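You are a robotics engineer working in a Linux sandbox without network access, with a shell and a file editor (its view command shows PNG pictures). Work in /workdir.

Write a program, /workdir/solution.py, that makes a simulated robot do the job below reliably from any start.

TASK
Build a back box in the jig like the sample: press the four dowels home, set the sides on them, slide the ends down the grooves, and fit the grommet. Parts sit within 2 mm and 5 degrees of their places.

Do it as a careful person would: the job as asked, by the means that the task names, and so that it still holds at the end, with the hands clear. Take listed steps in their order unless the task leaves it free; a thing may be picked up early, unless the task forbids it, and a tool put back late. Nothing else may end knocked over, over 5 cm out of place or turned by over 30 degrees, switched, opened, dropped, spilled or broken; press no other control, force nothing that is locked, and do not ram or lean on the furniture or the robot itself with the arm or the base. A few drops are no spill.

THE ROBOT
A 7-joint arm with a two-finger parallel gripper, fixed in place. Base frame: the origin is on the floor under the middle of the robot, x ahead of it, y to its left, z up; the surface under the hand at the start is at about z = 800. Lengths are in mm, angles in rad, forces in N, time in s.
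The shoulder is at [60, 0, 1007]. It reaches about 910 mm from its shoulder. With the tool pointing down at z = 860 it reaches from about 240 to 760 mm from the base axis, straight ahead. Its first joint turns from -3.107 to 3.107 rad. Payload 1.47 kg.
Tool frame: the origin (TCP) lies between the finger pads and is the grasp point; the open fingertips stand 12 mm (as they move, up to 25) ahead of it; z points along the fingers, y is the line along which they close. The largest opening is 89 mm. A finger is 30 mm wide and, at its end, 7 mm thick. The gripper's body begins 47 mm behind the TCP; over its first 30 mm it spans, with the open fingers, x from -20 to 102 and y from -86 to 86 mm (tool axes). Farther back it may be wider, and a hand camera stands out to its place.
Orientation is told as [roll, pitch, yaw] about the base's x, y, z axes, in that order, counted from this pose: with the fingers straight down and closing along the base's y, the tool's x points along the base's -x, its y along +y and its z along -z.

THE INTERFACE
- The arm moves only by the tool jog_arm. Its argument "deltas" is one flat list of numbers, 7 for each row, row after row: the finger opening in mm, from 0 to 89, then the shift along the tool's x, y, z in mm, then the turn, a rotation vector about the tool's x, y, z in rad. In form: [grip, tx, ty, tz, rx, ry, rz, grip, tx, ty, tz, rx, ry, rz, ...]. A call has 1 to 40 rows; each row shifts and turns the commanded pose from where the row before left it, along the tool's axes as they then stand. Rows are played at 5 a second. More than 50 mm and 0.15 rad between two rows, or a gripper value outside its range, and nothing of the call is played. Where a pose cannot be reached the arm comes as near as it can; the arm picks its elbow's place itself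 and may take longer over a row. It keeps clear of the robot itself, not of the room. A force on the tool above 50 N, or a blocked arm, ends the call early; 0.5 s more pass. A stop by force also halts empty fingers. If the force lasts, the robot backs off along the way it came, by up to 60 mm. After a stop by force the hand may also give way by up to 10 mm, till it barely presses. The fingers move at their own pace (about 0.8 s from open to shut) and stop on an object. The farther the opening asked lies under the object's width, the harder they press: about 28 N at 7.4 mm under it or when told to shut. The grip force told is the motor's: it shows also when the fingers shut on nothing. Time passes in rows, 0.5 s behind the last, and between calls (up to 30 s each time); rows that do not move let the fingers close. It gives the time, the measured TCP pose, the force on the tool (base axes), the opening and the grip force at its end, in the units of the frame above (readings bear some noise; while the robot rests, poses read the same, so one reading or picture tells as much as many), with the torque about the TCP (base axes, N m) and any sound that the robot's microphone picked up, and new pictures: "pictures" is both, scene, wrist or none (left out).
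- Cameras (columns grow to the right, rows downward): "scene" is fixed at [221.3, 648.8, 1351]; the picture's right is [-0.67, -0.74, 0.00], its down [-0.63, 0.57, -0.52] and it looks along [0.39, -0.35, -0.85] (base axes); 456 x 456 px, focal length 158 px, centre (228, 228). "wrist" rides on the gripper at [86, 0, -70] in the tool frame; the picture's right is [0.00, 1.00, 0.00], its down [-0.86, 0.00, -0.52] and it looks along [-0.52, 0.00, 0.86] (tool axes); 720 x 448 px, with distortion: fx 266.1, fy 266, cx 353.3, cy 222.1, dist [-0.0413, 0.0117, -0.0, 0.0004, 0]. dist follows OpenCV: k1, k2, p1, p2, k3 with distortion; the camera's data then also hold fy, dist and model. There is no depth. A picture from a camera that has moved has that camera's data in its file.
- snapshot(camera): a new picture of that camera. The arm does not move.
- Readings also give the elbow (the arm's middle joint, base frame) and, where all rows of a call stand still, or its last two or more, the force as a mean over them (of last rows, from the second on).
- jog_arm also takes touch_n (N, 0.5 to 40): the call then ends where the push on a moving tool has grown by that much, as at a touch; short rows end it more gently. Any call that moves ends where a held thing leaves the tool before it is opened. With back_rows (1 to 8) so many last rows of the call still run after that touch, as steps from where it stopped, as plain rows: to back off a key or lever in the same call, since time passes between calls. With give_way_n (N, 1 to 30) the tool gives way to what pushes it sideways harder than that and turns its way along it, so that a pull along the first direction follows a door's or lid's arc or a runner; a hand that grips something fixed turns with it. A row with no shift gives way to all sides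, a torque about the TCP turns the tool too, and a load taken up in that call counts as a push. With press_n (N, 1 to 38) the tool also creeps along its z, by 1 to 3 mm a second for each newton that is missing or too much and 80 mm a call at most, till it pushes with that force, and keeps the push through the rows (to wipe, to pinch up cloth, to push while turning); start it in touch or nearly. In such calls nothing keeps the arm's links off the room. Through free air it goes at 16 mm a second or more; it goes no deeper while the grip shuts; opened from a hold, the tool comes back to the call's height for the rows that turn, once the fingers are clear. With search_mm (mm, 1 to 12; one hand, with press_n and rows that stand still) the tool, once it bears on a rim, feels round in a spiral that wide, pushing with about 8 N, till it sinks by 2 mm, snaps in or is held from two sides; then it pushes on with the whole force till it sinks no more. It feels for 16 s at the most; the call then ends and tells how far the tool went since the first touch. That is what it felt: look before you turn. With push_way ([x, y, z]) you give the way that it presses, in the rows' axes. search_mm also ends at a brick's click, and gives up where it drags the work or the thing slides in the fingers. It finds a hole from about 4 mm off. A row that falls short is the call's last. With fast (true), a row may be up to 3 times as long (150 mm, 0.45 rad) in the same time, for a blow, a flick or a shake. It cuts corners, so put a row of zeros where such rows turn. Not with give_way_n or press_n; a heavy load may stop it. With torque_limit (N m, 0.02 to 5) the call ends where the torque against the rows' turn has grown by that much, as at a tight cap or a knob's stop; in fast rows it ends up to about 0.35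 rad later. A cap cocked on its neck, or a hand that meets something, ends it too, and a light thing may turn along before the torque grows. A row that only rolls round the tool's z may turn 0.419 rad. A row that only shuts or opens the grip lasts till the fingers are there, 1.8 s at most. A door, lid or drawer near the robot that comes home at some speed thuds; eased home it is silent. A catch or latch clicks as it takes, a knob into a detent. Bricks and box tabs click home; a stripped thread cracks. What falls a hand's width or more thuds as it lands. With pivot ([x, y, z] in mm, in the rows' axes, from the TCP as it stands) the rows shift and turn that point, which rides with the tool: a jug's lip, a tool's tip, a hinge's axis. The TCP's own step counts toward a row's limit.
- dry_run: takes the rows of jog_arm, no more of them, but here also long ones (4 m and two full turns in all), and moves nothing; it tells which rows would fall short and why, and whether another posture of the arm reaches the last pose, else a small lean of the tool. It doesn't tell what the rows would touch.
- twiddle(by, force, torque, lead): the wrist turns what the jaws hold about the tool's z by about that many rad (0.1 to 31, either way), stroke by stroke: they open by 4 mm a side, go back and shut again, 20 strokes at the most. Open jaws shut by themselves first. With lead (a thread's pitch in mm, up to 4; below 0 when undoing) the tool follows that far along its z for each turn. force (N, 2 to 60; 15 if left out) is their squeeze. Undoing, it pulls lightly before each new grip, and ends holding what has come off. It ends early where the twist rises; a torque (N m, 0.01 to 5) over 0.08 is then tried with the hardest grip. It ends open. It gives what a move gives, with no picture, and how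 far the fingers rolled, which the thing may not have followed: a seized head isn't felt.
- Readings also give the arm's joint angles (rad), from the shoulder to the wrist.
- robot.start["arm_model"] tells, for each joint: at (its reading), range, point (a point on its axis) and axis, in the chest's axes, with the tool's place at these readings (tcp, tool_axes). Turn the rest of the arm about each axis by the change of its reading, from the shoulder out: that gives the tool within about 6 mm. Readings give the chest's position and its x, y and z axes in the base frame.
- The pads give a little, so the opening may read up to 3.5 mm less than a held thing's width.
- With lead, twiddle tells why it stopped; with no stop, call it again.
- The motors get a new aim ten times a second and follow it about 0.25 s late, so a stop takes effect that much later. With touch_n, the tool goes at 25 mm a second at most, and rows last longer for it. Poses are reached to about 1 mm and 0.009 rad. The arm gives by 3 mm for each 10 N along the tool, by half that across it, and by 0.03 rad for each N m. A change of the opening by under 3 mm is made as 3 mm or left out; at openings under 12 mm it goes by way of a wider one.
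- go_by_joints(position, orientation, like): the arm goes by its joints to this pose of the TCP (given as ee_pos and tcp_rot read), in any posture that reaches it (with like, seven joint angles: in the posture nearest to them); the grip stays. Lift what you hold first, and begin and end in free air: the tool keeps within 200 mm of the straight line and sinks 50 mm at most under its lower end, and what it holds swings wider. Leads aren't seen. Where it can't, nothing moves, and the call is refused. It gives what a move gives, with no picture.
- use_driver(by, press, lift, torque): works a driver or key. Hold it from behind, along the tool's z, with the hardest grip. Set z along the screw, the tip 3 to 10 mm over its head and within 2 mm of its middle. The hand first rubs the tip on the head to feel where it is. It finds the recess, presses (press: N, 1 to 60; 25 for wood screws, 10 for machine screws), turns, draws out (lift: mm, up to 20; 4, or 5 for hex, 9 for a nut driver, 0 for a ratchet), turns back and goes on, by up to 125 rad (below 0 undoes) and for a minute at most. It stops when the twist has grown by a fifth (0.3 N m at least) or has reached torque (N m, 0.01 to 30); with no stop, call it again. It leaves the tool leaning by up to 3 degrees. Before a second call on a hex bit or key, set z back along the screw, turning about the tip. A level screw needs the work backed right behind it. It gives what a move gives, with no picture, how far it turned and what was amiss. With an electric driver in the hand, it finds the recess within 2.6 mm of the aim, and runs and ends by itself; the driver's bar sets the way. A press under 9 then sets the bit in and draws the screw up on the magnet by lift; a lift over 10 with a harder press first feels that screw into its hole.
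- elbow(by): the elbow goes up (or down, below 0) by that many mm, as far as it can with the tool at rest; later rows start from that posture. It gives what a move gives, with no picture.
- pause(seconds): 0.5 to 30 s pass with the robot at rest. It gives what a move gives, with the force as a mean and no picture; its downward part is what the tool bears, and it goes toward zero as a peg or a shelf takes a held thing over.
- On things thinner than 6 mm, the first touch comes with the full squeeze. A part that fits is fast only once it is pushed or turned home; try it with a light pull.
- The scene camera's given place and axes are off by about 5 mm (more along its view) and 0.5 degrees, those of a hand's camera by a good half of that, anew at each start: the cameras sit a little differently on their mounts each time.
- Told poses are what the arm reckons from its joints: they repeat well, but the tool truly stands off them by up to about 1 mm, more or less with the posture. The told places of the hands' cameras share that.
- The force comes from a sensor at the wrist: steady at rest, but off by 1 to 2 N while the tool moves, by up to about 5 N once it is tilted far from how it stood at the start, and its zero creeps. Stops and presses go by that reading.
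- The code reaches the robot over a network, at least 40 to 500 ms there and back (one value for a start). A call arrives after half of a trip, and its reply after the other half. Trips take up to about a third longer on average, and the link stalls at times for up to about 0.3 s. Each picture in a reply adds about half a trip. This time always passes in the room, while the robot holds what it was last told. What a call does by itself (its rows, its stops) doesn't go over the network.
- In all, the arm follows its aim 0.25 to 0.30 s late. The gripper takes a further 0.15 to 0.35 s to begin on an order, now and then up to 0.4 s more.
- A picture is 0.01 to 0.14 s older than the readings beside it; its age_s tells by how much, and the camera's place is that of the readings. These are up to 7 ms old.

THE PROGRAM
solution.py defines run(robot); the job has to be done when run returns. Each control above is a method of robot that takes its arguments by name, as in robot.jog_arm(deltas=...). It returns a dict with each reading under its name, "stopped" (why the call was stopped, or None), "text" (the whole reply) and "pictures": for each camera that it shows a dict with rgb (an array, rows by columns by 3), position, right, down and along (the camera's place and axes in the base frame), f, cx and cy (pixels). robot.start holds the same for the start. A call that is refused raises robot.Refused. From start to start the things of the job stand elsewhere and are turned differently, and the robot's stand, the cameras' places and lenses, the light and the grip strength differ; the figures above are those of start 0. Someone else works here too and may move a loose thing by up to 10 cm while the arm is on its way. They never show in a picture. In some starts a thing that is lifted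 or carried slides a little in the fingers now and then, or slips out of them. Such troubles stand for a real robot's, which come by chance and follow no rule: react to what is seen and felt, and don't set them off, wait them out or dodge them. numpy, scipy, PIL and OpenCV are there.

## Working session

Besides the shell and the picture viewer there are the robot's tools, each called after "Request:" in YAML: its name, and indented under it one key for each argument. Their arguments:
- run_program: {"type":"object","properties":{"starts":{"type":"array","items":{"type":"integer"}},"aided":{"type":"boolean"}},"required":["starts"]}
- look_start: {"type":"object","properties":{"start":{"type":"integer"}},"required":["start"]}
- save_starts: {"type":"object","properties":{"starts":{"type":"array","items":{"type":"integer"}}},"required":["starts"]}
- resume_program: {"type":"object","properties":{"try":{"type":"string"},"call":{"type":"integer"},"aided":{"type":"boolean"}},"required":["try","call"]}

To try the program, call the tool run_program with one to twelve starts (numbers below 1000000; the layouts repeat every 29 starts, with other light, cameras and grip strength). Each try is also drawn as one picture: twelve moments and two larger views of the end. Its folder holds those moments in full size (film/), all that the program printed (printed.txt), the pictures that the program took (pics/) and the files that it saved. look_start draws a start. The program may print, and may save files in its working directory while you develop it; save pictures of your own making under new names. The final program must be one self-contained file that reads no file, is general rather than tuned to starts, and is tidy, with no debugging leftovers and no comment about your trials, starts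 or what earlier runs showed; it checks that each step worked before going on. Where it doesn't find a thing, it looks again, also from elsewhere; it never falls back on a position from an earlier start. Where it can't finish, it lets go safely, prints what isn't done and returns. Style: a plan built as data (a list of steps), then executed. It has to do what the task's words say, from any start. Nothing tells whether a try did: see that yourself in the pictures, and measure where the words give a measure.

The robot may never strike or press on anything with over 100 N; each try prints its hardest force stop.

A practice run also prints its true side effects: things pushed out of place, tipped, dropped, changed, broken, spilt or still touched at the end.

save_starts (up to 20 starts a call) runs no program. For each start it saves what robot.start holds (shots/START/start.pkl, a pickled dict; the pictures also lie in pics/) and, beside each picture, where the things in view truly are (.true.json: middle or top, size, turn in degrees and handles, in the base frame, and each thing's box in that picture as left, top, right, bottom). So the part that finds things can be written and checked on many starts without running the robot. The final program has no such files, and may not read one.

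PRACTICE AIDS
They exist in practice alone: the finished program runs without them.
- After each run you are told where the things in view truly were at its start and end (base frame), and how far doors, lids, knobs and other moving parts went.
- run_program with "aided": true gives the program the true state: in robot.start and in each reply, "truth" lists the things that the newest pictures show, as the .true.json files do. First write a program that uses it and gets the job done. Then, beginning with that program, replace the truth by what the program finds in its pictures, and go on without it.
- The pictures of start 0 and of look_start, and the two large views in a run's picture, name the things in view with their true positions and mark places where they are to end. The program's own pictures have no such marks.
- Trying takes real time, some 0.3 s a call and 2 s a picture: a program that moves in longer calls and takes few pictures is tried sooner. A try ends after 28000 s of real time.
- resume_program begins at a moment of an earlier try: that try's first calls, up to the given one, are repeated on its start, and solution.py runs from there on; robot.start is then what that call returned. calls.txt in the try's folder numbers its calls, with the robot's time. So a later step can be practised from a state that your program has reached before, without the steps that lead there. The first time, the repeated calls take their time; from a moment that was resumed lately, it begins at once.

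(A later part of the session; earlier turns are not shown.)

```bash
cd /workdir && cat build.sh && wc -l src/* && cat src/a_head.py src/b_view.py
```

```text
cat src/[a-z]_*.py > solution.py && python3 -c "import solution" && date
   83 src/a_head.py
  314 src/b_view.py
  139 src/c_find.py
  186 src/d_arm.py
  244 src/e_bench.py
  338 src/f_job.py
   16 src/y_run.py
   49 src/z_dev.py
 1369 total
"""Builds a back box in the jig: four dowels, two sides, two ends and a grommet."""
from dataclasses import dataclass, replace
from functools import lru_cache
from itertools import cycle, product

import cv2
import numpy as np
from scipy.optimize import least_squares
from scipy.spatial.transform import Rotation

X, Y, UP = np.eye(3)
ACROSS = np.pi / 2
FINGERS_DOWN = np.diag([-1.0, 1.0, -1.0])
QUARTER_TURNS = Rotation.create_group("O").as_matrix().round()


# ---------------------------------------------------------------- geometry

def turn(vector):
    return Rotation.from_rotvec(vector).as_matrix()


def turn_of(matrix):
    return Rotation.from_matrix(matrix).as_rotvec()


def unit(vector):
    return vector / (np.linalg.norm(vector, axis=-1, keepdims=True) + 1e-12)


def wrap(angle, period=2 * np.pi):
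    return (angle + period / 2) % period - period / 2


class Pose:
    """A place p (mm) and axes R; pose * other chains them, pose(points) carries points over."""

    def __init__(self, p=(0, 0, 0), R=None, yaw=0.0):
        self.p = np.array(p, float)
        self.R = turn(yaw * UP) if R is None else np.array(R, float)

    def __call__(self, *points):
        return np.asarray(points[0] if len(points) == 1 else points, float) @ self.R.T + self.p

    def __mul__(self, other):
        return Pose(self(other.p), self.R @ other.R)

    @property
    def inv(self):
        return Pose(-self.p @ self.R, self.R.T)

    @property
    def yaw(self):
        return np.arctan2(self.R[1, 0], self.R[0, 0])

    def moved(self, shift):
        """Shifted along the base axes."""
        return Pose(self.p + shift, self.R)

    def turned(self, vector, pivot):
        """Turned about a point, in the base axes."""
        matrix = turn(vector)
        return Pose(pivot + matrix @ (self.p - pivot), matrix @ self.R)

    def nudged(self, step):
        """Shifted by step[:3] and turned by step[3:], in its own axes."""
        return self * Pose(step[:3], turn(step[3:]))

    def gap_to(self, other):
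        """Shift and turn, in the base axes, that lead from this pose to the other."""
        return np.r_[other.p - self.p, turn_of(other.R @ self.R.T)]



def nearest_axis(pose, way):
    """The one of a pose's own six axis directions that lies nearest to a direction."""
    own = way @ pose.R
    return np.sign(own) * (np.arange(3) == np.abs(own).argmax())


def level_frames(pose):
    """The four frames, square to a pose, whose z points most nearly up."""
    return [pose * Pose(R=R) for R in QUARTER_TURNS[QUARTER_TURNS[:, :, 2] @ nearest_axis(pose, UP) > 0.5]]

# ---------------------------------------------------------------- pictures

class View:
    """One wrist picture. mount corrects the told place of the camera."""

    def __init__(self, picture, tool, opening, mount):
        self.rgb = picture["rgb"]
        self.smooth = cv2.GaussianBlur(self.rgb.astype(np.float32), (0, 0), 0.6)
        u, _, v = np.linalg.svd(np.array([picture[k] for k in ("right", "down", "along")], float).T)
        self.told = Pose(picture["position"], u @ v)
        self.focal = np.array([picture["f"], picture.get("fy", picture["f"])])
        self.centre = np.array([picture["cx"], picture["cy"]])
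        self.lens = np.array(picture.get("dist", np.zeros(5)), float)
        self.tool, self.opening = tool, opening
        self.pose = self.told.nudged(mount)

    def bend(self, xy):
        k1, k2, p1, p2, k3 = self.lens
        x, y = xy[..., 0], xy[..., 1]
        r2 = x * x + y * y
        gain = 1 + r2 * (k1 + r2 * (k2 + r2 * k3))
        return np.stack([x * gain + 2 * p1 * x * y + p2 * (r2 + 2 * x * x),
                         y * gain + 2 * p2 * x * y + p1 * (r2 + 2 * y * y)], -1)

    def pixel(self, points):
        q = (np.asarray(points, float) - self.pose.p) @ self.pose.R
        xy = np.clip(q[..., :2] / np.maximum(q[..., 2:], 1e-3), -3, 3)
        return self.bend(xy) * self.focal + self.centre

    def ray(self, pixels):
        bent = (np.asarray(pixels, float) - self.centre) / self.focal
        xy = bent.copy()
        for _ in range(8):
            xy += bent - self.bend(xy)
        return np.concatenate([xy, np.ones_like(xy[..., :1])], -1) @ self.pose.R.T

    def at_height(self, pixels, z):
        ray = self.ray(pixels)
        return self.pose.p + ray * ((z - self.pose.p[2]) / ray[..., 2:])

    def sample(self, pixels, image=None):
        image = self.smooth if image is None else image
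        flat = np.asarray(pixels, np.float32).reshape(-1, 2)
        flat = np.pad(flat, ((0, 1024 - len(flat) % 1024), (0, 0))).reshape(-1, 1024, 2)
        values = cv2.remap(image, flat, None, cv2.INTER_CUBIC, borderMode=cv2.BORDER_REPLICATE)
        shape = np.shape(pixels)[:-1]
        return values.reshape((-1,) + image.shape[2:])[:int(np.prod(shape))].reshape(shape + image.shape[2:])

    def sees(self, points, margin=3):
        """Which points lie in the picture and not behind the hand."""
        pixels = self.pixel(points)
        rows, columns = self.rgb.shape[:2]
        inside = (pixels > margin).all(-1) & (pixels < [columns - margin, rows - 32]).all(-1)
        return inside & ~fingers(self.opening).hides(self.tool.inv(self.pose.p), self.tool.inv(points))


class Block:
    def __init__(self, xs, ys, zs):
        self.low, self.high = np.array([xs, ys, zs], float).T

    def holds(self, points):
        return ((points > self.low) & (points < self.high)).all(-1)

    def hides(self, eye, points):
        way = points - eye
        way = np.where(np.abs(way) < 1e-9, 1e-9, way)
        a, b = (self.low + 0.02 - eye) / way, (self.high - 0.02 - eye) / way
        enter, leave = np.minimum(a, b).max(-1), np.maximum(a, b).min(-1)
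        return (enter < leave) & (enter < 1) & (leave > 0)


class Shape:
    """A part made of blocks, with points along its edges."""

    def __init__(self, blocks, spacing=None):
        self.blocks = blocks
        self.low = np.min([b.low for b in blocks], 0)
        self.high = np.max([b.high for b in blocks], 0)
        if spacing:
            self.points, self.ways = self.edge_points(spacing)

    def holds(self, points):
        return np.any([b.holds(points) for b in self.blocks], 0)

    def hides(self, eye, points):
        return np.any([b.hides(eye, points) for b in self.blocks], 0)

    def edge_points(self, spacing):
        found = {}
        for axis in range(3):
            along, u, v = np.roll(np.eye(3), -axis, 0)
            cuts = np.unique([[b.low[axis], b.high[axis]] for b in self.blocks])
            stations = []
            for a, b in zip(cuts, cuts[1:]):
                count = int(np.clip((b - a) / spacing, 2, 24)) if b - a > 2 else 0
                stations += list(a + (b - a) * (np.arange(count) + 0.5) / max(count, 1))
            corners = {(p @ u, q @ v) for b in self.blocks for p in (b.low, b.high) for q in (b.low, b.high)}
            for cu, cv in corners:
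                points = np.outer(stations, along) + cu * u + cv * v
                filled = sum(self.holds(points + 0.05 * (i * u + j * v)).astype(int) for i in (-1, 1) for j in (-1, 1))
                found.update({tuple(p): along for p in points[filled % 2 == 1]})
        return np.array(list(found)), np.array(list(found.values()))

    def edges(self, eye):
        shown = ~self.hides(eye, self.points)
        return self.points[shown], self.ways[shown]

    def only(self, chosen):
        """The same part with only the edge points that chosen(x, y, z) picks."""
        some, keep = Shape(self.blocks), chosen(*self.points.T)
        some.points, some.ways = self.points[keep], self.ways[keep]
        return some


class Rounded(Shape):
    """A part whose outer corners, seen along y, are rounded."""
    RADIUS = 3

    def edges(self, eye):
        points, ways = super().edges(eye)
        beyond = np.sign(points) * np.maximum(np.abs(points) - self.high + self.RADIUS, 0) * [1, 0, 1]
        corner = (beyond[:, ::2] != 0).all(-1, keepdims=True)
        return points + corner * (self.RADIUS * unit(beyond) - beyond), ways


class Rod(Shape):
    """A round pin along z, with chamfered ends; its outline depends on the viewpoint."""

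    def __init__(self, radius, length):
        super().__init__([Block((-radius, radius), (-radius, radius), (-length / 2, length / 2))], 5)
        self.radius, self.half = radius, length / 2

    def edges(self, eye):
        toward = unit(eye * [1, 1, 0])
        across = np.cross(UP, toward)
        heights = np.linspace(1.5 - self.half, self.half - 1.5, 12)
        points = [s * self.radius * across + h * UP for s in (-1, 1) for h in heights]
        ways = [UP] * len(points)
        for end in (-1, 1):
            outward = -toward if end * eye[2] > self.half else toward
            for a in np.linspace(-1.1, 1.1, 7):
                spoke = np.cos(a) * outward + np.sin(a) * across
                points.append((self.radius - 0.3) * spoke + end * (self.half - 0.3) * UP)
                ways.append(np.cross(UP, spoke))
        return np.array(points), np.array(ways)


class Plate(Shape):
    """The top of the plywood back: its outline and its holes."""

    def __init__(self, length, width, holes, radius):
        super().__init__([Block((-length / 2, length / 2), (-width / 2, width / 2), (-10, 0))], 4)
        top = self.points[:, 2] == 0
        spokes = np.array([turn(a * UP) @ X for a in np.linspace(0, 2 * np.pi, 12, endpoint=False)])
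        self.points = np.vstack([self.points[top]] + [(x, y, 0) + radius * spokes for x, y in holes])
        self.ways = np.vstack([self.ways[top]] + [np.cross(UP, spokes)] * len(holes))


class Group:
    """Several placed shapes taken as one, with the edges that lie near a point."""

    def __init__(self, members, point, radius):
        self.members, self.point, self.radius = members, point, radius

    def edges(self, eye):
        found = [(pose, *shape.edges(pose.inv(eye))) for shape, pose in self.members]
        points = np.vstack([pose(points) for pose, points, _ in found])
        ways = np.vstack([ways @ pose.R.T for pose, _, ways in found])
        shown = np.linalg.norm((points - self.point)[:, :2], axis=1) < self.radius
        for shape, pose in self.members:
            shown &= ~shape.hides(pose.inv(eye), pose.inv(points + 0.001 * (eye - points))) | isinstance(shape, Rod)
        return points[shown], ways[shown]


def fingertip(opening):
    """How far the fingertips stand ahead of the TCP."""
    return np.interp(opening, [0, 30, 40, 60, 89], [25, 25, 24, 21, 12.4])


def fingers(opening):
    """The room that the fingers and their links take up, in the tool's axes."""
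    tip, half = fingertip(opening), opening / 2
    stages = ((0, 5, 8), (5, 42, 13), (42, 50, 18), (50, 57, 26), (57, 64, 34), (64, 72, 44))
    return Shape([Block((-15.5, 15.5), sorted((sign * half, sign * (half + thickness))), (tip - end, tip - start))
                  for sign in (-1, 1) for start, end, thickness in stages])


def clear_of(width):
    """An opening that passes round a part this wide."""
    return min(round(width) + 10, 89)


@lru_cache(maxsize=None)
def hand_points(opening):
    """Points all over the fingers, the gripper's body and the wrist, in the tool's axes."""
    body = [Block((-20, 102), (-half, half), (-77, -45)) for half in (28, 57, 86)]
    return Shape(fingers(opening).blocks + body + [Block((-45, 45), (-50, 50), (-250, -85))], 6).points


class Profiles:
    """The colour steps across a shape's edges, where a guess of its pose puts them in one view."""
    STEP = 0.25

    def __init__(self, view, shape, guess, reach, others=()):
        self.steps = np.arange(-reach, reach + 1e-6, self.STEP)
        points, ways = shape.edges(guess.inv(view.pose.p))
        shown = view.sees(guess(points))
        for other, pose in others:
            shown &= ~other.hides(pose.inv(view.pose.p), pose.inv(guess(points)))
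        self.points, ways = points[shown], ways[shown]
        self.pixels = view.pixel(guess(self.points))
        along = unit(view.pixel(guess(self.points + 0.1 * ways)) - self.pixels)
        self.across = along[:, ::-1] * [1, -1]
        grid = (self.pixels[:, None, None] + self.across[:, None, None] * self.steps[:, None, None]
                + along[:, None, None] * np.array([-1.2, 0, 1.2])[:, None])
        colour = np.sqrt(np.maximum(view.sample(grid).mean(2), 0) + 8)
        self.strength = np.linalg.norm(np.gradient(colour, self.STEP, axis=1), axis=-1)
        self.slope = np.stack([self.offsets(view, guess.nudged(n)) / n.sum()
                               for n in np.diag([0.1] * 3 + [0.001] * 3)], -1)

    def offsets(self, view, pose):
        return ((view.pixel(pose(self.points)) - self.pixels) * self.across).sum(-1)

    def support(self, nudges):
        """For each nudge of the pose, how much of the edges then lies on colour steps."""
        index = np.rint((nudges @ self.slope.T - self.steps[0]) / self.STEP).astype(int)
        worth = self.strength / (self.strength + 0.4)
        values = worth[np.arange(len(worth)), np.clip(index, 0, len(self.steps) - 1)]
        return np.where((index >= 0) & (index < len(self.steps)), values, 0.15).sum(-1)

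    def peaks(self):
        """Offset (pixels) and weight of the colour step that each edge point belongs to."""
        near = self.strength * np.exp(-(self.steps / self.steps[-1]) ** 2)
        rows = np.arange(len(near))
        index = np.clip(near.argmax(1), 2, len(self.steps) - 3)
        a, b, c = (self.strength[rows, index + k] for k in (-2, 0, 2))
        shift = np.clip((a - c) / np.minimum(a - 2 * b + c, -1e-6), -2, 2)
        return np.stack([self.steps[index] + shift * self.STEP, (b / (b + 0.4)) ** 2 * (b > 0.12)])


def fit(views, shape, guess, slack, others=()):
    """Lays a shape's edges on the pictures; slack is how far off the guess may be, in its own six axes.

    Returns the pose and the share of the edge points that then lie on an edge in the pictures.
    """
    slack = np.array(slack, float)
    free = slack > 0

    def profiles(pose, reach):
        found = [Profiles(view, shape, pose, reach, others) for view in views]
        return found, np.vstack([f.slope for f in found])

    _, slope = profiles(guess, 1)
    if len(slope) < 8:
        return guess, 0.0
    found, _ = profiles(guess, np.clip(np.ceil(np.percentile(np.abs(slope) @ slack, 80)), 3, 40))
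    random, spread, best = np.random.default_rng(0), slack, np.zeros((1, 6))
    for count in (4000, 1000, 1000, 1000, 500):
        trials = best[random.integers(len(best), size=count)] + random.uniform(-1, 1, (count, 6)) * spread
        trials = np.vstack([best, np.clip(trials, -slack, slack)])
        best = trials[np.argsort(-sum(f.support(trials) for f in found))[:12]]
        spread = spread * 0.4
    total = best[0]
    pose, prior = guess.nudged(total), np.diag(0.1 / slack[free] ** 2)
    for reach in (2, 1.5, 1.5):
        found, slope = profiles(pose, reach)
        if len(slope) < 8:
            return guess, 0.0
        offsets, weights = np.hstack([f.peaks() for f in found])
        step = np.zeros(6)
        for _ in range(6):
            misfit = offsets - slope @ step
            weighted = slope[:, free].T * weights / (1 + (misfit / 0.5) ** 2)
            step[free] = np.linalg.solve(weighted @ slope[:, free] + prior, weighted @ offsets - prior @ total[free])
        pose, total = pose.nudged(step), total + step
    return pose, float(np.mean((np.abs(misfit) < 0.6) & (weights > 0.08)))


def calibrate(views, back, height):
    """Finds the back and the camera's true place on the hand together, from views turned several ways."""
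    marks = []
    for view in views:
        pose, share = fit([view], BACK, back, (6, 6, 6, 0.015, 0.015, 0.03))
        if share > 0.5:
            found = Profiles(view, BACK, pose, 1.5)
            marks.append((view, found, *found.peaks()))
    if len(marks) < 3:
        return None

    def misfit(values):
        pose, parts = Pose((*values[:2], height), yaw=values[2]), [values[3:6] / 10, values[6:] / 0.01]
        for view, found, offsets, weights in marks:
            view.pose = view.told.nudged(values[3:])
            parts.append((found.offsets(view, pose) - offsets) * np.sqrt(weights))
        return np.concatenate(parts)

    values = least_squares(misfit, np.r_[back.p[:2], back.yaw, np.zeros(6)], x_scale="jac").x
    values = least_squares(misfit, values, x_scale="jac", loss="soft_l1", f_scale=0.3).x
    note("calib", values, len(marks), "rms", np.sqrt(np.mean(misfit(values) ** 2)))  #dev
    return Pose((*values[:2], height), yaw=values[2]), values[3:]


# The parts, each about its middle, as they stand in the box (z up).
HOLES = [(x, y) for y in (44, -44) for x in (-62, 62)]
BACK = Plate(200, 100, HOLES, 3.1)
DOWEL = Rod(3, 26)
SIDE = Shape([Block((-100, 100), (-6, 1), (-21, 21))]
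             + [Block(xs, (1, 6), (-21, 21)) for xs in ((-100, -92.2), (-83.8, 83.8), (92.2, 100))], 3)
PLAIN_END = Shape([Block((-42.5, 42.5), (-4, 4), (-21, 21))], 2.5)
NOTCHED_END = Shape([Block((-42.5, 42.5), (-4, 4), (-21, -1))]
                    + [Block(xs, (-4, 4), (-1, 21)) for xs in ((-42.5, -9), (9, 42.5))], 2.5)
GROMMET = Rounded([Block((-8.5, 8.5), (-4.3, 4.3), (-8.5, 13.5))]
                  + [Block((-13.5, 13.5), ys, (-13.5, 13.5)) for ys in ((-7.3, -4.3), (4.3, 7.3))], 2)
```

```bash
cd /workdir && cat src/c_find.py src/d_arm.py
```

```text
# ---------------------------------------------------------------- finding things

class Map:
    """A square grid on a level plane, for laying pictures flat."""

    def __init__(self, centre, half, pitch):
        self.centre, self.pitch, self.size = np.array(centre, float), pitch, 2 * int(half / pitch) + 1
        line = (np.arange(self.size) - self.size // 2) * pitch
        self.points = self.centre + np.stack([*np.meshgrid(line, line), np.zeros((self.size,) * 2)], -1)

    def best_places(self, layers, score, count, step, apart, span=np.pi):
        """The best poses by score(mean, yaw); mean(length, width, x, y) averages the layers over a rectangle."""
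        middle, found = (self.size // 2,) * 2, []
        for yaw in np.arange(0, span, step):
            turned = cv2.warpAffine(layers.astype(np.float32), cv2.getRotationMatrix2D(middle, np.degrees(yaw), 1),
                                    (self.size,) * 2)

            def mean(length, width, x=0, y=0):
                box = [2 * int(side / self.pitch / 2) + 1 for side in (length, width)]
                shift = [-int(round(v / self.pitch)) for v in (y, x)]
                return np.roll(cv2.blur(turned, box, borderType=cv2.BORDER_CONSTANT), shift, (0, 1))

            scores = score(mean, yaw).astype(np.float32)
            for _ in range(count):
                _, best, _, cell = cv2.minMaxLoc(scores)
                offset = turn(yaw * UP) @ (*(np.subtract(cell, middle) * self.pitch), 0)
                found.append((best, Pose(self.centre + offset, yaw=yaw)))
                cv2.circle(scores, cell, int(apart / self.pitch), -1e9, -1)
        places = []
        for best, pose in sorted(found, key=lambda f: -f[0]):
            if all(np.linalg.norm(pose.p - other.p) > apart or abs(wrap(pose.yaw - other.yaw, span)) > 0.3
                   for _, other in places):
                places.append((best, pose))
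        return places[:count]


def dark_holes(view, back):
    """How many of the back's holes show dark and empty."""
    ring = np.array([turn(a * UP) @ (5, 0, 0) for a in np.arange(8) * np.pi / 4])
    count = 0
    for x, y in HOLES:
        if view.sees(back(x, y, 0)[None])[0]:
            count += (view.sample(view.pixel(back(x, y, 0)[None])).mean()
                      < 0.75 * np.median(view.sample(view.pixel(back(ring + (x, y, 0)))).mean(-1)))
    return count


def find_back(view, around, height):
    """The plywood back: a plain, light rectangle in a darker frame, with holes in the right places."""
    plane = Map((*around[:2], height), 520, 2.5)
    seen = view.sees(plane.points)[..., None]
    colour = view.sample(view.pixel(plane.points)).clip(0) + 4
    light = colour.mean(-1, keepdims=True)
    hue = colour[..., ::2] / light
    layers = np.dstack([np.log(light), hue, (hue ** 2).sum(-1)]) * seen
    layers = np.dstack([layers, seen])

    def score(mean, _):
        inner = mean(185, 85)
        rims = np.array([mean(*strip) for s in (-1, 1) for strip in ((180, 8, 0, 58 * s), (8, 80, 108 * s, 0))])
        shown, inner = inner[..., 4], inner / (inner[..., 4:] + 1e-3)
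        steps = np.where(rims[..., 4] > 0.2, inner[..., 0] - rims[..., 0] / (rims[..., 4] + 1e-3), 0.2)
        motley = np.sqrt(np.maximum(inner[..., 3] - (inner[..., 1:3] ** 2).sum(-1), 0))
        return np.where(shown > 0.75, (steps.clip(max=0.4).mean(0) + steps.min(0)) / (motley + 0.05), -1)

    for _, guess in plane.best_places(layers, score, 6, np.radians(4), 30):
        pose, share = fit([view], BACK, guess, (8, 8, 10, 0.01, 0.01, 0.06))
        if share > 0.5 and dark_holes(view, pose) >= 3:
            return pose
    return None


class Paint:
    """A range of colours, as logarithms of red to green, blue to green and brightness, against the plywood's."""

    def __init__(self, red, blue, light):
        self.range = Block(red, blue, light)

    def covers(self, colours, plywood):
        red, green, blue = logs = np.moveaxis(np.log((colours.clip(0) + 3) / (plywood + 3)), -1, 0)
        return self.range.holds(np.stack([red - green, blue - green, logs.max(0)], -1))


STAINED = Paint((0.2, 0.8), (-3, 0.08), (-3, 1))
RUBBER = Paint((-0.25, 0.15), (0.05, 0.5), (-5, -0.45))
BEECH = Paint((-0.1, 0.12), (-0.25, 0.15), (-1.2, 1))


def likely_places(view, centre, half, length, width, painted, count):
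    """Where a level rectangle at the centre's height may lie, by its edges and its colour."""
    pitch = float(np.clip((view.pose.p[2] - centre[2]) / 250, 0.6, 1.5))
    plane = Map(centre, min(half, 320 * pitch), pitch)
    colour = view.sample(view.pixel(plane.points))
    down, right = np.gradient(cv2.GaussianBlur(np.sqrt(colour.clip(0) + 8), (0, 0), 0.6), axis=(0, 1))
    grain = ((right + 1j * down) ** 2).sum(-1)
    strength = np.sqrt(np.abs(grain))
    grain = grain / (strength * (strength + 0.25) + 1e-9)
    layers = np.dstack([grain.real, grain.imag, np.abs(grain), painted(cv2.blur(colour, (3, 3)))])

    def score(mean, yaw):
        lengthwise = np.float32([-np.cos(2 * yaw), -np.sin(2 * yaw), 0, 0])
        one, other = (mean(length - 3, 0, 0, y) @ lengthwise for y in (-width / 2, width / 2))
        ends = sum(mean(0, width - 2, x, 0) @ -lengthwise for x in (-length / 2, length / 2))
        beyond = sum(mean(6, width - 5, x, 0)[..., 3] for x in (-length / 2 - 16, length / 2 + 16))
        inside = mean(length - 5, width - 5)
        return one + other + 2 * np.minimum(one, other) + 0.6 * (ends - beyond) - inside[..., 2] + 1.5 * inside[..., 3]

    found = plane.best_places(layers * view.sees(plane.points)[..., None], score, count, min(3 * pitch / length, 0.12), 8)
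    return [pose for _, pose in found]


def painted_share(views, shape, pose, painted, others):
    """How much of a shape, where it is in sight, has the right colour."""
    points = pose(np.random.default_rng(0).uniform(-0.6, 0.6, (80, 3)) * shape.high * (1 + 0.5 * (shape.high > 30)))
    hits = []
    for view in views:
        shown = view.sees(points)
        for other, place in others:
            shown &= ~other.hides(place.inv(view.pose.p), place.inv(points))
        hits += list(painted(view.sample(view.pixel(points)))[shown])
    return np.sum(hits) / max(len(hits), 20)


def groove_marks(views, side):
    """How clearly the grooves show in the top edge of a side at that pose; middling if they are out of sight."""
    contrasts = []
    for view, end in product(views, (-1, 1)):
        points = side([(end * x, 3.4, 21) for x in (88, 79, 96)])
        if view.sees(np.vstack([points, side(end * 96, -3.4, 21)])).all():
            groove, *wood = np.log(view.sample(view.pixel(points)).clip(0) + 8)
            contrasts.append(np.linalg.norm(wood - groove, axis=1).min())
    return np.mean(contrasts) if contrasts else 0.2


def evidence(views, shape, pose, others):
    """Counts the edges that show where that pose puts them, less those that do not."""
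    profiles = [Profiles(view, shape, pose, 1, others) for view in views]
    return sum(found.support(np.zeros((1, 6)))[0] - 0.3 * len(found.points) for found in profiles)


# ---------------------------------------------------------------- the arm

class Trouble(Exception):
    """A step did not go as it should."""


def upright_tool(point, heading, lean=0.0):
    """Tool axes at a point: fingers down, the camera toward heading; lean tips the fingers that way."""
    return Pose(point, turn(heading * UP) @ turn(-lean * Y) @ np.diag([1.0, -1.0, -1.0]))


class Arm:
    """Moves the tool to poses, keeps track of the commanded one, and allows for the arm's give."""
    JOINT_STIFFNESS = np.array([3100, 1170, 820, 1250, 320, 285, 1e4])  # N m per rad
    GIVE_ALONG, GIVE_ROUND = 0.36, 0.015  # mm per N, rad per N m
    REACH = 642  # shoulder to wrist, with the elbow still a little bent

    def __init__(self, robot):
        self.robot, self.model = robot, robot.start["arm_model"]
        self.joint_points = np.array(self.model["point"]) + robot.start["chest position"]
        self.shoulder = self.joint_points[0]
        self.mount, self.zero = np.zeros(6), np.zeros(6)
        self.tips = np.array([0, 0, fingertip(0)])
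        self.opening = 89
        self.read(robot.start)
        self.aim = self.pose

    def read(self, reply):
        self.reply = reply
        self.pose = Pose(reply["ee_pos"], Rotation.from_euler("xyz", reply["tcp_rot"]).as_matrix() @ FINGERS_DOWN)
        self.width = reply["width"]
        self.raw = np.r_[reply.get("mean force", reply["contact_force"]), reply["torque"]]
        self.snapped = any(word in str(reply.get("heard")) for word in ("snap", "click"))
        picture = (reply.get("pictures") or {}).get("wrist")
        self.view = View(picture, self.pose, self.width, self.mount) if picture else None

    @property
    def load(self):
        """Force and torque on the tool."""
        return self.raw - self.zero

    def tare(self):
        self.zero = self.raw.copy()

    def tips_at(self, point, heading, lean=0.0, opening=0):
        return upright_tool(point, heading, lean) * Pose((0, -self.tips[1], -fingertip(opening)))

    def move(self, *goals, step=40, look=False, touch=None):
        """Goes through the goals in straight lines and comes to rest. Returns whether a touch ended the move."""
        rows, ends = [], [self.aim]
        for goal in goals:
            last = ends[-1]
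            gap = last.gap_to(goal)
            count = max(1, int(np.ceil(max(np.linalg.norm(gap[:3]) / step, np.linalg.norm(gap[3:]) / 0.12))))
            for share in np.arange(1, count + 1) / count:
                ends.append(Pose(last.p + share * gap[:3], turn(share * gap[3:]) @ last.R))
                row = ends[-2].inv * ends[-1]
                rows.append([self.opening, *row.p, *turn_of(row.R)])
        rows += [[self.opening] + [0] * 6] * (0 if touch else 3 if look else 2)
        if DEV.get("drop"): dev_let_fall(self, rows)  #dev
        for first in range(0, len(rows), 40):
            options = {"touch_n": touch} if touch else {}
            if look and first + 40 >= len(rows):
                options["pictures"] = "wrist"
            self.read(self.robot.jog_arm(deltas=[float(v) for row in rows[first:first + 40] for v in row], **options))
            stopped = self.reply.get("stopped") or "out of reach" * ("out of reach" in self.reply["text"])
            if stopped and touch and "as was asked" in stopped:
                way = unit(ends[-1].p - ends[0].p)
                self.aim = self.aim.moved(way * (way @ (self.pose.p - self.aim.p)))
                trace(self)  #dev
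                return True
            if stopped:
                self.aim = self.pose
                trace(self)  #dev
                raise Trouble(stopped)
            self.aim = ends[min(first + 40, len(ends) - 1)]
            trace(self)  #dev
        return False

    def rise(self, height, **options):
        return self.move(self.aim.moved(height * UP), **options)

    def grip(self, opening, **options):
        self.opening = opening
        self.move(**options)

    def outward(self, point):
        return np.arctan2(*(point - self.shoulder)[1::-1])

    def bearing(self, pose):
        """Where the camera stands round the tool, counted from outward; the wrist can't pass half a turn."""
        return wrap(np.arctan2(pose.R[0, 1], -pose.R[1, 1]) - self.outward(pose.p))

    def strain(self, pose, roll=0.0):
        """How ill a pose suits the wrist: turned far round, or pointing straight along the forearm."""
        bearing = abs(self.bearing(pose))
        straight = 10 * max(0, 0.9 - bearing) * (pose.R[2, 2] > -0.7)
        return 30 * roll + 5 * max(0, bearing - 1.9) ** 2 + 0.05 * bearing + straight

    def way_to(self, goal, count):
        """Poses on the straight way to the goal, turning the way round that the wrist allows."""
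        start, bearing = self.aim, self.bearing(self.aim)
        if abs(bearing) > 2.7 and bearing * self.reply["joint angles"][6] > 0:
            bearing -= np.copysign(2 * np.pi, bearing)
        swing = self.bearing(goal) - bearing + wrap(self.outward(goal.p) - self.outward(start.p))
        rest = turn_of(turn(-swing * UP) @ goal.R @ start.R.T)
        return [Pose(start.p + (goal.p - start.p) * t, turn(swing * t * UP) @ turn(rest * t) @ start.R)
                for t in np.linspace(0, 1, count + 1)]

    def travel(self, goal, height, **options):
        """To the goal, keeping at that height or above on the way."""
        way = [pose.moved(UP * max(0, height - pose.p[2])) for pose in self.way_to(goal, 3)]
        way = [self.within_reach(pose, pose(self.tips), -8)[0] for pose in way]
        self.move(way[0], *way, goal, **options)
        gap = self.aim.gap_to(self.pose)
        if np.linalg.norm(gap[:3]) + 100 * np.linalg.norm(gap[3:]) > 4:
            self.aim = self.pose
            self.move(goal, **options)
        else:
            self.aim = Pose(self.aim.p + 0.4 * gap[:3], turn(0.4 * gap[3:]) @ self.aim.R)

    def reaches(self, pose):
        hand = pose(0, 0, -247)
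        inward = self.shoulder - hand
        wrist = hand + 76 * unit(inward - (inward @ pose.R[:, 2]) * pose.R[:, 2])
        return np.linalg.norm(wrist - self.shoulder) < self.REACH

    def within_reach(self, pose, pivot, headroom=0, axis=None):
        """The pose, tipped outward about the pivot no more than the arm's reach calls for, and that angle."""
        level = turn(self.outward(pose.p) * UP) @ -Y
        axis = level if axis is None or abs(axis @ level) < 0.5 else axis * np.copysign(1, axis @ level)
        for angle in np.arange(0, 0.7, 0.01):
            tipped = pose.turned(angle * axis, pivot)
            if self.reaches(tipped.moved(headroom * UP)):
                break
        return tipped, angle

    def settle(self, goal, point, within=0.4, tries=2):
        """Brings a point of the tool over its place at the goal, as closely as the motors allow."""
        if np.abs(self.aim.gap_to(goal) * [1, 1, 1, 300, 300, 300]).max() > 1.5:
            self.move(goal, step=6)
        for _ in range(tries):
            gap = (goal(point) - self.pose(point)) * [1, 1, 0]
            if np.abs(gap).max() < within:
                break
            self.move(self.aim.moved(gap))

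    def compliance(self):
        """How the tool gives (mm, rad) for a force and torque on it, in this posture."""
        chain, columns = Pose(), []
        changes = np.array(self.reply["joint angles"]) - self.model["at"]
        for axis, point, change in zip(np.array(self.model["axis"]), self.joint_points, changes):
            columns.append(np.r_[np.cross(chain.R @ axis, self.pose.p - chain(point)) / 1000, chain.R @ axis])
            chain = chain * Pose().turned(axis * change, point)
        jacobian = np.array(columns).T
        give = jacobian / self.JOINT_STIFFNESS @ jacobian.T
        give[:3] *= 1000
        give[:3, :3] += self.GIVE_ALONG * np.outer(self.pose.R[:, 2], self.pose.R[:, 2])
        give[3:, 3:] += self.GIVE_ROUND * np.eye(3)
        return give

    def bear(self, goal, force, point):
        """Aims so that the tool stands plumb over the goal, at its present height, pushing down at point."""
        lever = goal.R @ point / 1000
        wanted = np.r_[force * UP, np.cross(lever, force * UP)]
        off = self.aim.gap_to(self.pose) + self.compliance() @ (wanted - self.load)
        self.move(Pose(np.r_[goal.p[:2], self.pose.p[2]] - off[:3], turn(-off[3:]) @ goal.R), step=4)

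    def press(self, goal, force, point):
        """Pushes straight down, harder and harder, until the force or the goal is reached or something snaps."""
        for _ in range(20):
            self.bear(goal, min(max(self.load[2], 0) + 5, force + 1), point)
            if np.linalg.norm(self.load[:2]) > 1.5:
                goal = Pose((*self.pose.p[:2], goal.p[2]), goal.R)
            if self.snapped or self.load[2] > force - 1.5 or self.pose.p[2] < goal.p[2]:
                break
        return goal

    def ease(self, goal, point, stride=12):
        """Takes the push off, without dragging sideways."""
        for _ in range(8):
            if self.load[2] < 1.4:
                break
            self.bear(goal, max(self.load[2] - stride, 0), point)
```

```bash
cd /workdir && cat src/e_bench.py
```

```text
# ---------------------------------------------------------------- the bench
# Places are given from the middle of the back's top face: x along it, y away from the dowel holder, z up.

@dataclass(eq=False)
class Part:
    name: str
    shape: Shape
    paint: Paint
    place: Pose  # where it belongs in the box
    store: Pose  # its slot in the holder or rack; None for a loose part
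    pinch: float  # the height of the fingertips on it, from its middle
    entry: float  # how far above its place it first meets its seat
    at: Pose = None  # where it was last seen (base frame)
    handled: bool = False  # if so, it may have fallen and lie any way up
    done: bool = False

    @property
    def size(self):
        return self.shape.high - self.shape.low

    @property
    def upright(self):
        return nearest_axis(self.at, UP)[2] > 0

    def across(self, way):
        """Its size in about that direction."""
        return self.size @ np.abs(nearest_axis(self.at, way))


PARTS = [Part(f"dowel {i + 1}", DOWEL, BEECH, Pose((x, y, 5), yaw=ACROSS), Pose((slot, -125, 1), yaw=ACROSS), 2, 8)
         for i, ((x, y), slot) in enumerate(zip(HOLES, (-45, 45, -15, 15)))] + [
    Part("far side", SIDE, STAINED, Pose((0, 44, 21), yaw=np.pi), None, -3, 18),
    Part("near side", SIDE, STAINED, Pose((0, -44, 21)), None, -3, 18),
    Part("plain end", PLAIN_END, STAINED, Pose((-88, 0, 21), yaw=ACROSS), Pose((181, -15, 9), yaw=ACROSS), -7, 42),
    Part("notched end", NOTCHED_END, STAINED, Pose((88, 0, 21), yaw=ACROSS), Pose((229, -15, 9), yaw=ACROSS), -9, 42),
    Part("grommet", GROMMET, RUBBER, Pose((88, 0, 28.5), yaw=ACROSS), None, -2, 27)]

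TABLE = -16
FIXTURES = [Shape([Block(*spans)]) for spans in (
    ((-700, 450), (-220, 700), (-50, TABLE)),  # the table
    ((-100, 100), (-50, 50), (TABLE, 0)),  # the back
    ((-116, 116), (-65, 65), (TABLE, -3)),  # the jig
    ((-60, 60), (-139, -111), (TABLE, -4)),  # the dowel holder
    ((160, 250), (-71, 41), (TABLE, -2)),  # the rack
    ((126, 326), (119, 219), (TABLE, 36)))]  # the sample
CARTONS = Shape([Block((-600, 126), (120, 600), (TABLE, 50))])
LOOKOUTS = [(-330, -30), (-130, -30), (70, -10), (250, -30)]
FINGERTIPS = Shape([Block((-16, 16), (-5.9, 5.9), (10, 24))], 1).only(lambda x, y, z: (x == 16) & (abs(y) == 5.9))
CAMERA, SIGHT = np.array([86, 0, -70]), np.array([-0.42, 0, 0.91])


def overlap(points, things, margin):
    """How far the points would have to rise to pass over the things that they come near."""
    rise = -100.0
    for shape, pose in things:
        frame = Pose(pose.p, yaw=level_frames(pose)[0].yaw)
        corners = (frame.inv * pose)(list(product(*zip(shape.low, shape.high))))
        local, low, high = frame.inv(points), corners.min(0), corners.max(0)
        near = ((local > low - margin) & (local < high + margin))[:, :2].all(1)
        rise = np.max(high[2] - local[near, 2], initial=rise)
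    return rise


class Bench:
    """Knows where things are, looks for them, and takes the hand round them."""

    def __init__(self, robot):
        self.arm = Arm(robot)
        self.parts = {part.name: replace(part) for part in PARTS}
        self.back = self.plywood = None
        self.held = None  # the pose of the part in the fingers, in the tool's axes
        self.scan_shifts = cycle((0, -50, 50))

    @property
    def ahead(self):
        return self.back.yaw + ACROSS

    def things(self, but=None):
        return ([(shape, self.back) for shape in FIXTURES]
                + [(part.shape, part.at) for part in self.parts.values() if part.at and part is not but])

    def go(self, goal, part=None, **options):
        """Takes the hand, and the part if it holds one, over everything on the way to the goal."""
        arm, points = self.arm, hand_points(max(self.arm.opening, self.arm.width))
        points = np.vstack([points, self.held(part.shape.points) if part else arm.tips])
        things = self.things(part) + [(CARTONS, self.back)]
        height = max(pose.p[2] + overlap(pose(points), things, 12) for pose in arm.way_to(goal, 24))
        height = height + 18 if part else max(height + 9, self.back.p[2] + 75)
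        arm.travel(goal, height, step=14 if part else 40, **options)

    def look_at(self, point, distance, heading, lean=0.0):
        arm = self.arm
        goal, _ = arm.within_reach(upright_tool(point, heading, lean) * Pose(-CAMERA - distance * SIGHT), point, 20)
        if self.back:
            self.go(goal.moved(UP * max(0, overlap(goal(hand_points(89)), self.things(), 10) + 20)), look=True)
        else:
            arm.travel(goal, 0, look=True)
        return arm.view

    def look_round(self, part, point, distance):
        """Pictures of a spot from above and from two sides."""
        self.arm.opening = 89
        return [self.look_at(point, distance + part.size.max() / 4, self.arm.outward(point) + swing, lean)
                for swing, lean in ((1, 0), (0, 0.4), (-1, 0))]

    def find_jig(self):
        """Finds the back, feels its height, and learns from it how the camera and the fingers sit."""
        arm, height = self.arm, 800 - TABLE
        first, back = arm.outward(arm.pose.p), find_back(arm.view, arm.pose.p, height)
        for swing, radius in ((0, 600), (-0.6, 600), (0.6, 600), (1.2, 500), (0.4, 450), (-0.4, 450), (-1.2, 500), (0, 520)):
            if back:
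                point = back.p
                back = find_back(self.look_at(point, 260, arm.outward(point), 0.2), point, point[2])
                if back:
                    break
            point = arm.shoulder * [1, 1, 0] + turn((first + swing) * UP) @ (radius, 0, height)
            back = find_back(self.look_at(point, 380, first + swing, 0.3), point, height)
        else:
            raise Trouble("the plywood back was not found")
        square = arm.outward(back.p) - ACROSS
        self.back = Pose(back.p, yaw=square + wrap(back.yaw - square, np.pi))
        DEV["ref"] = self.back  #dev
        views = [self.look_at(self.back(x, y, 0), distance, self.ahead + swing) for x, y, distance, swing in (
            (10, -30, 200, 0), (-20, -25, 155, ACROSS), (20, -25, 155, -ACROSS), (-10, -10, 145, 0))]
        arm.opening = 0
        spot = self.back(0, -20, 0)
        self.go(arm.within_reach(arm.tips_at(spot, self.ahead), spot, 25)[0].moved(25 * UP), look=True)
        closed = arm.view
        if not arm.rise(-45, step=1.5, touch=2):
            raise Trouble("the back was not felt where it was seen")
        found = calibrate(views, self.back, min(arm.pose(arm.tips + x * X)[2] for x in (-15, 15)))
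        if not found:
            raise Trouble("the back could not be measured")
        self.back, arm.mount = found
        DEV["ref"] = self.back  #dev
        closed.pose = closed.told.nudged(arm.mount)
        arm.tips[1] = closed.tool.inv(fit([closed], FINGERTIPS, closed.tool, (0, 2.5, 0, 0, 0, 0))[0].p)[1]
        face = self.back([(x, y, 0) for x in range(-80, 81, 10) for y in range(-30, 31, 10)])
        self.plywood = np.median(views[0].sample(views[0].pixel(face[views[0].sees(face)])), 0)
        note("tips", arm.tips, "plywood", self.plywood)  #dev
        for part in self.parts.values():
            part.at = part.store and self.back * part.store

    def painted(self, part):
        return lambda colours: part.paint.covers(colours, self.plywood)

    def match(self, part, views, guess, shift, level=True):
        """Fits the part within about shift of a guess. Returns its pose and how well edges and colour agree, 0 to 1."""
        others, up = self.things(part), np.abs(nearest_axis(guess, UP))
        turns = shift / np.sqrt(part.size @ part.size - part.size ** 2) * (1, 1, part.shape is not DOWEL)
        slack = np.r_[shift * (1 - up), turns * up] if level else np.r_[shift, shift, shift, 1.5 * turns]
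        pose, share = fit(views, part.shape, guess, slack, others)
        if part.shape is SIDE and up[2]:
            marks = [groove_marks(views, pose * Pose(yaw=yaw)) for yaw in (0, np.pi)]
            if marks[1] > marks[0] + 0.2:
                pose, share = fit(views, SIDE, pose * Pose(yaw=np.pi), slack / shift, others)
            share *= 1 if max(marks) > 0.18 else 0.6
        colour = painted_share(views, part.shape, pose, self.painted(part), others)
        note("match", part.name, fmt(pose), share, colour)  #dev
        return pose, share * min(1, 0.4 + colour)

    def rests(self, part, pose, within):
        """Whether the part would neither float there nor stick in something else."""
        things = self.things(part)
        return (overlap(pose(part.shape.points), things, -within) < within
                and overlap(pose(part.shape.points), things, within) > -within)

    def sightings(self, part, views, spots, half):
        """Poses and likenesses of what looks like the part, round each spot in its view."""
        lies, floors = [np.eye(3)], [TABLE]
        if part.handled:
            lies.append(turn(ACROSS * (Y if part.shape is DOWEL else X)))
            floors += [-1] + [42] * self.parts["near side"].done
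        found = []
        for (view, spot), lie, floor in product(spots, lies, floors):
            length, width, height = np.abs(lie) @ part.size
            level = (*spot[:2], self.back.p[2] + floor + height)
            for top in likely_places(view, level, half, length, width, self.painted(part), 6):
                guess = top * Pose((0, 0, -height / 2), lie)
                if self.rests(part, guess, 4 + 12 * part.handled):
                    near = sorted(views, key=lambda v: np.linalg.norm(v.pose.p - guess.p))[:2 + (len(spots) == 1)]
                    found.append(self.match(part, near, guess, 4 + 3 * part.handled, not part.handled))
        return [(pose, likeness) for pose, likeness in found if self.rests(part, pose, 2.5)]

    def scan_table(self):
        """Views that cover the table, each with the spot that it is aimed at."""
        self.arm.opening, shift = 89, next(self.scan_shifts)
        spots = [self.back(x + shift, y + shift, TABLE) for x, y in LOOKOUTS]
        views = [self.look_at(spot, 330, self.ahead, 0.35) for spot in spots]
        return views, list(zip(views, spots))

    def at_rest(self, part, views, pose):
        """The fitted pose, turned the way round that the pictures show, and laid flat on its floor if it nearly is."""
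        shape, last = part.shape, part.at or pose
        if shape is DOWEL and nearest_axis(pose, UP)[2]:
            return Pose(pose.p, turn(np.cross(UP, pose.R[:, 2] * np.sign(pose.R[2, 2]))) @ turn(self.ahead * UP))
        twins = [pose * Pose(R=R) for R in QUARTER_TURNS if np.allclose(np.abs(R) @ part.size, part.size)]
        pose = max(twins, key=lambda twin: evidence(views, shape, twin, self.things(part))
                   - 3 * np.linalg.norm(last.gap_to(twin)[3:]))
        flat = pose.turned(np.cross(level_frames(pose)[0].R[:, 2], UP), pose.p)
        flat = flat.moved(UP * overlap(flat(shape.points), self.things(part), -1))
        return flat if np.linalg.norm(flat(shape.points) - pose(shape.points), axis=1).max() < 2.5 else pose

    def confirm(self, part, sightings):
        """Takes a close look at the best sightings, until one of them is the part."""
        tried = []
        for pose, likeness in sorted(sightings, key=lambda sighting: -sighting[1]):
            if likeness > 0.4 and len(tried) < 3 and all(np.linalg.norm(pose.p - point) > 10 for point in tried):
                tried.append(pose.p)
                views = self.look_round(part, pose.p, 135)
                pose, likeness = self.match(part, views, pose, 3, not part.handled)
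                if likeness > 0.6:
                    part.at = self.at_rest(part, views, pose) if part.handled else pose
                    note("FOUND", part.name, fmt(part.at), likeness, true(self, part))  #dev
                    return True
        return False

    def find_loose_parts(self):
        far, near, grommet = loose = [part for part in self.parts.values() if not part.store]
        for _ in range(3):
            scan = self.scan_table()
            for part in loose:
                if not part.at:
                    self.confirm(part, self.sightings(part, *scan, 280))
            if all(part.at for part in loose):
                far.at, near.at = sorted((far.at, near.at), key=lambda pose: np.linalg.norm(pose.p - self.back.p))
                return
        raise Trouble("the sides and the grommet were not all found")

    def search(self, part):
        """Looks for a part round the point where it was last, then over the whole table."""
        spot = part.at.p
        views = self.look_round(part, spot, 190)
        homes = [self.back * home for other in self.parts.values() if np.allclose(other.size, part.size)
                 for home in (other.store, other.place) if home]
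        homes = [home for home in homes if np.linalg.norm(home.p - spot) < 150
                 and all(np.linalg.norm(home.p - pose.p) > 4 for _, pose in self.things(part))]
        found = [self.match(part, views, guess, 5, not part.handled) for guess in [part.at] + homes]
        if not (self.confirm(part, found + self.sightings(part, views, [(views[1], spot)], 120 + part.size.max() / 2))
                or self.confirm(part, self.sightings(part, *self.scan_table(), 280))):
            part.handled = True
            raise Trouble(f"the {part.name} was not found")
```

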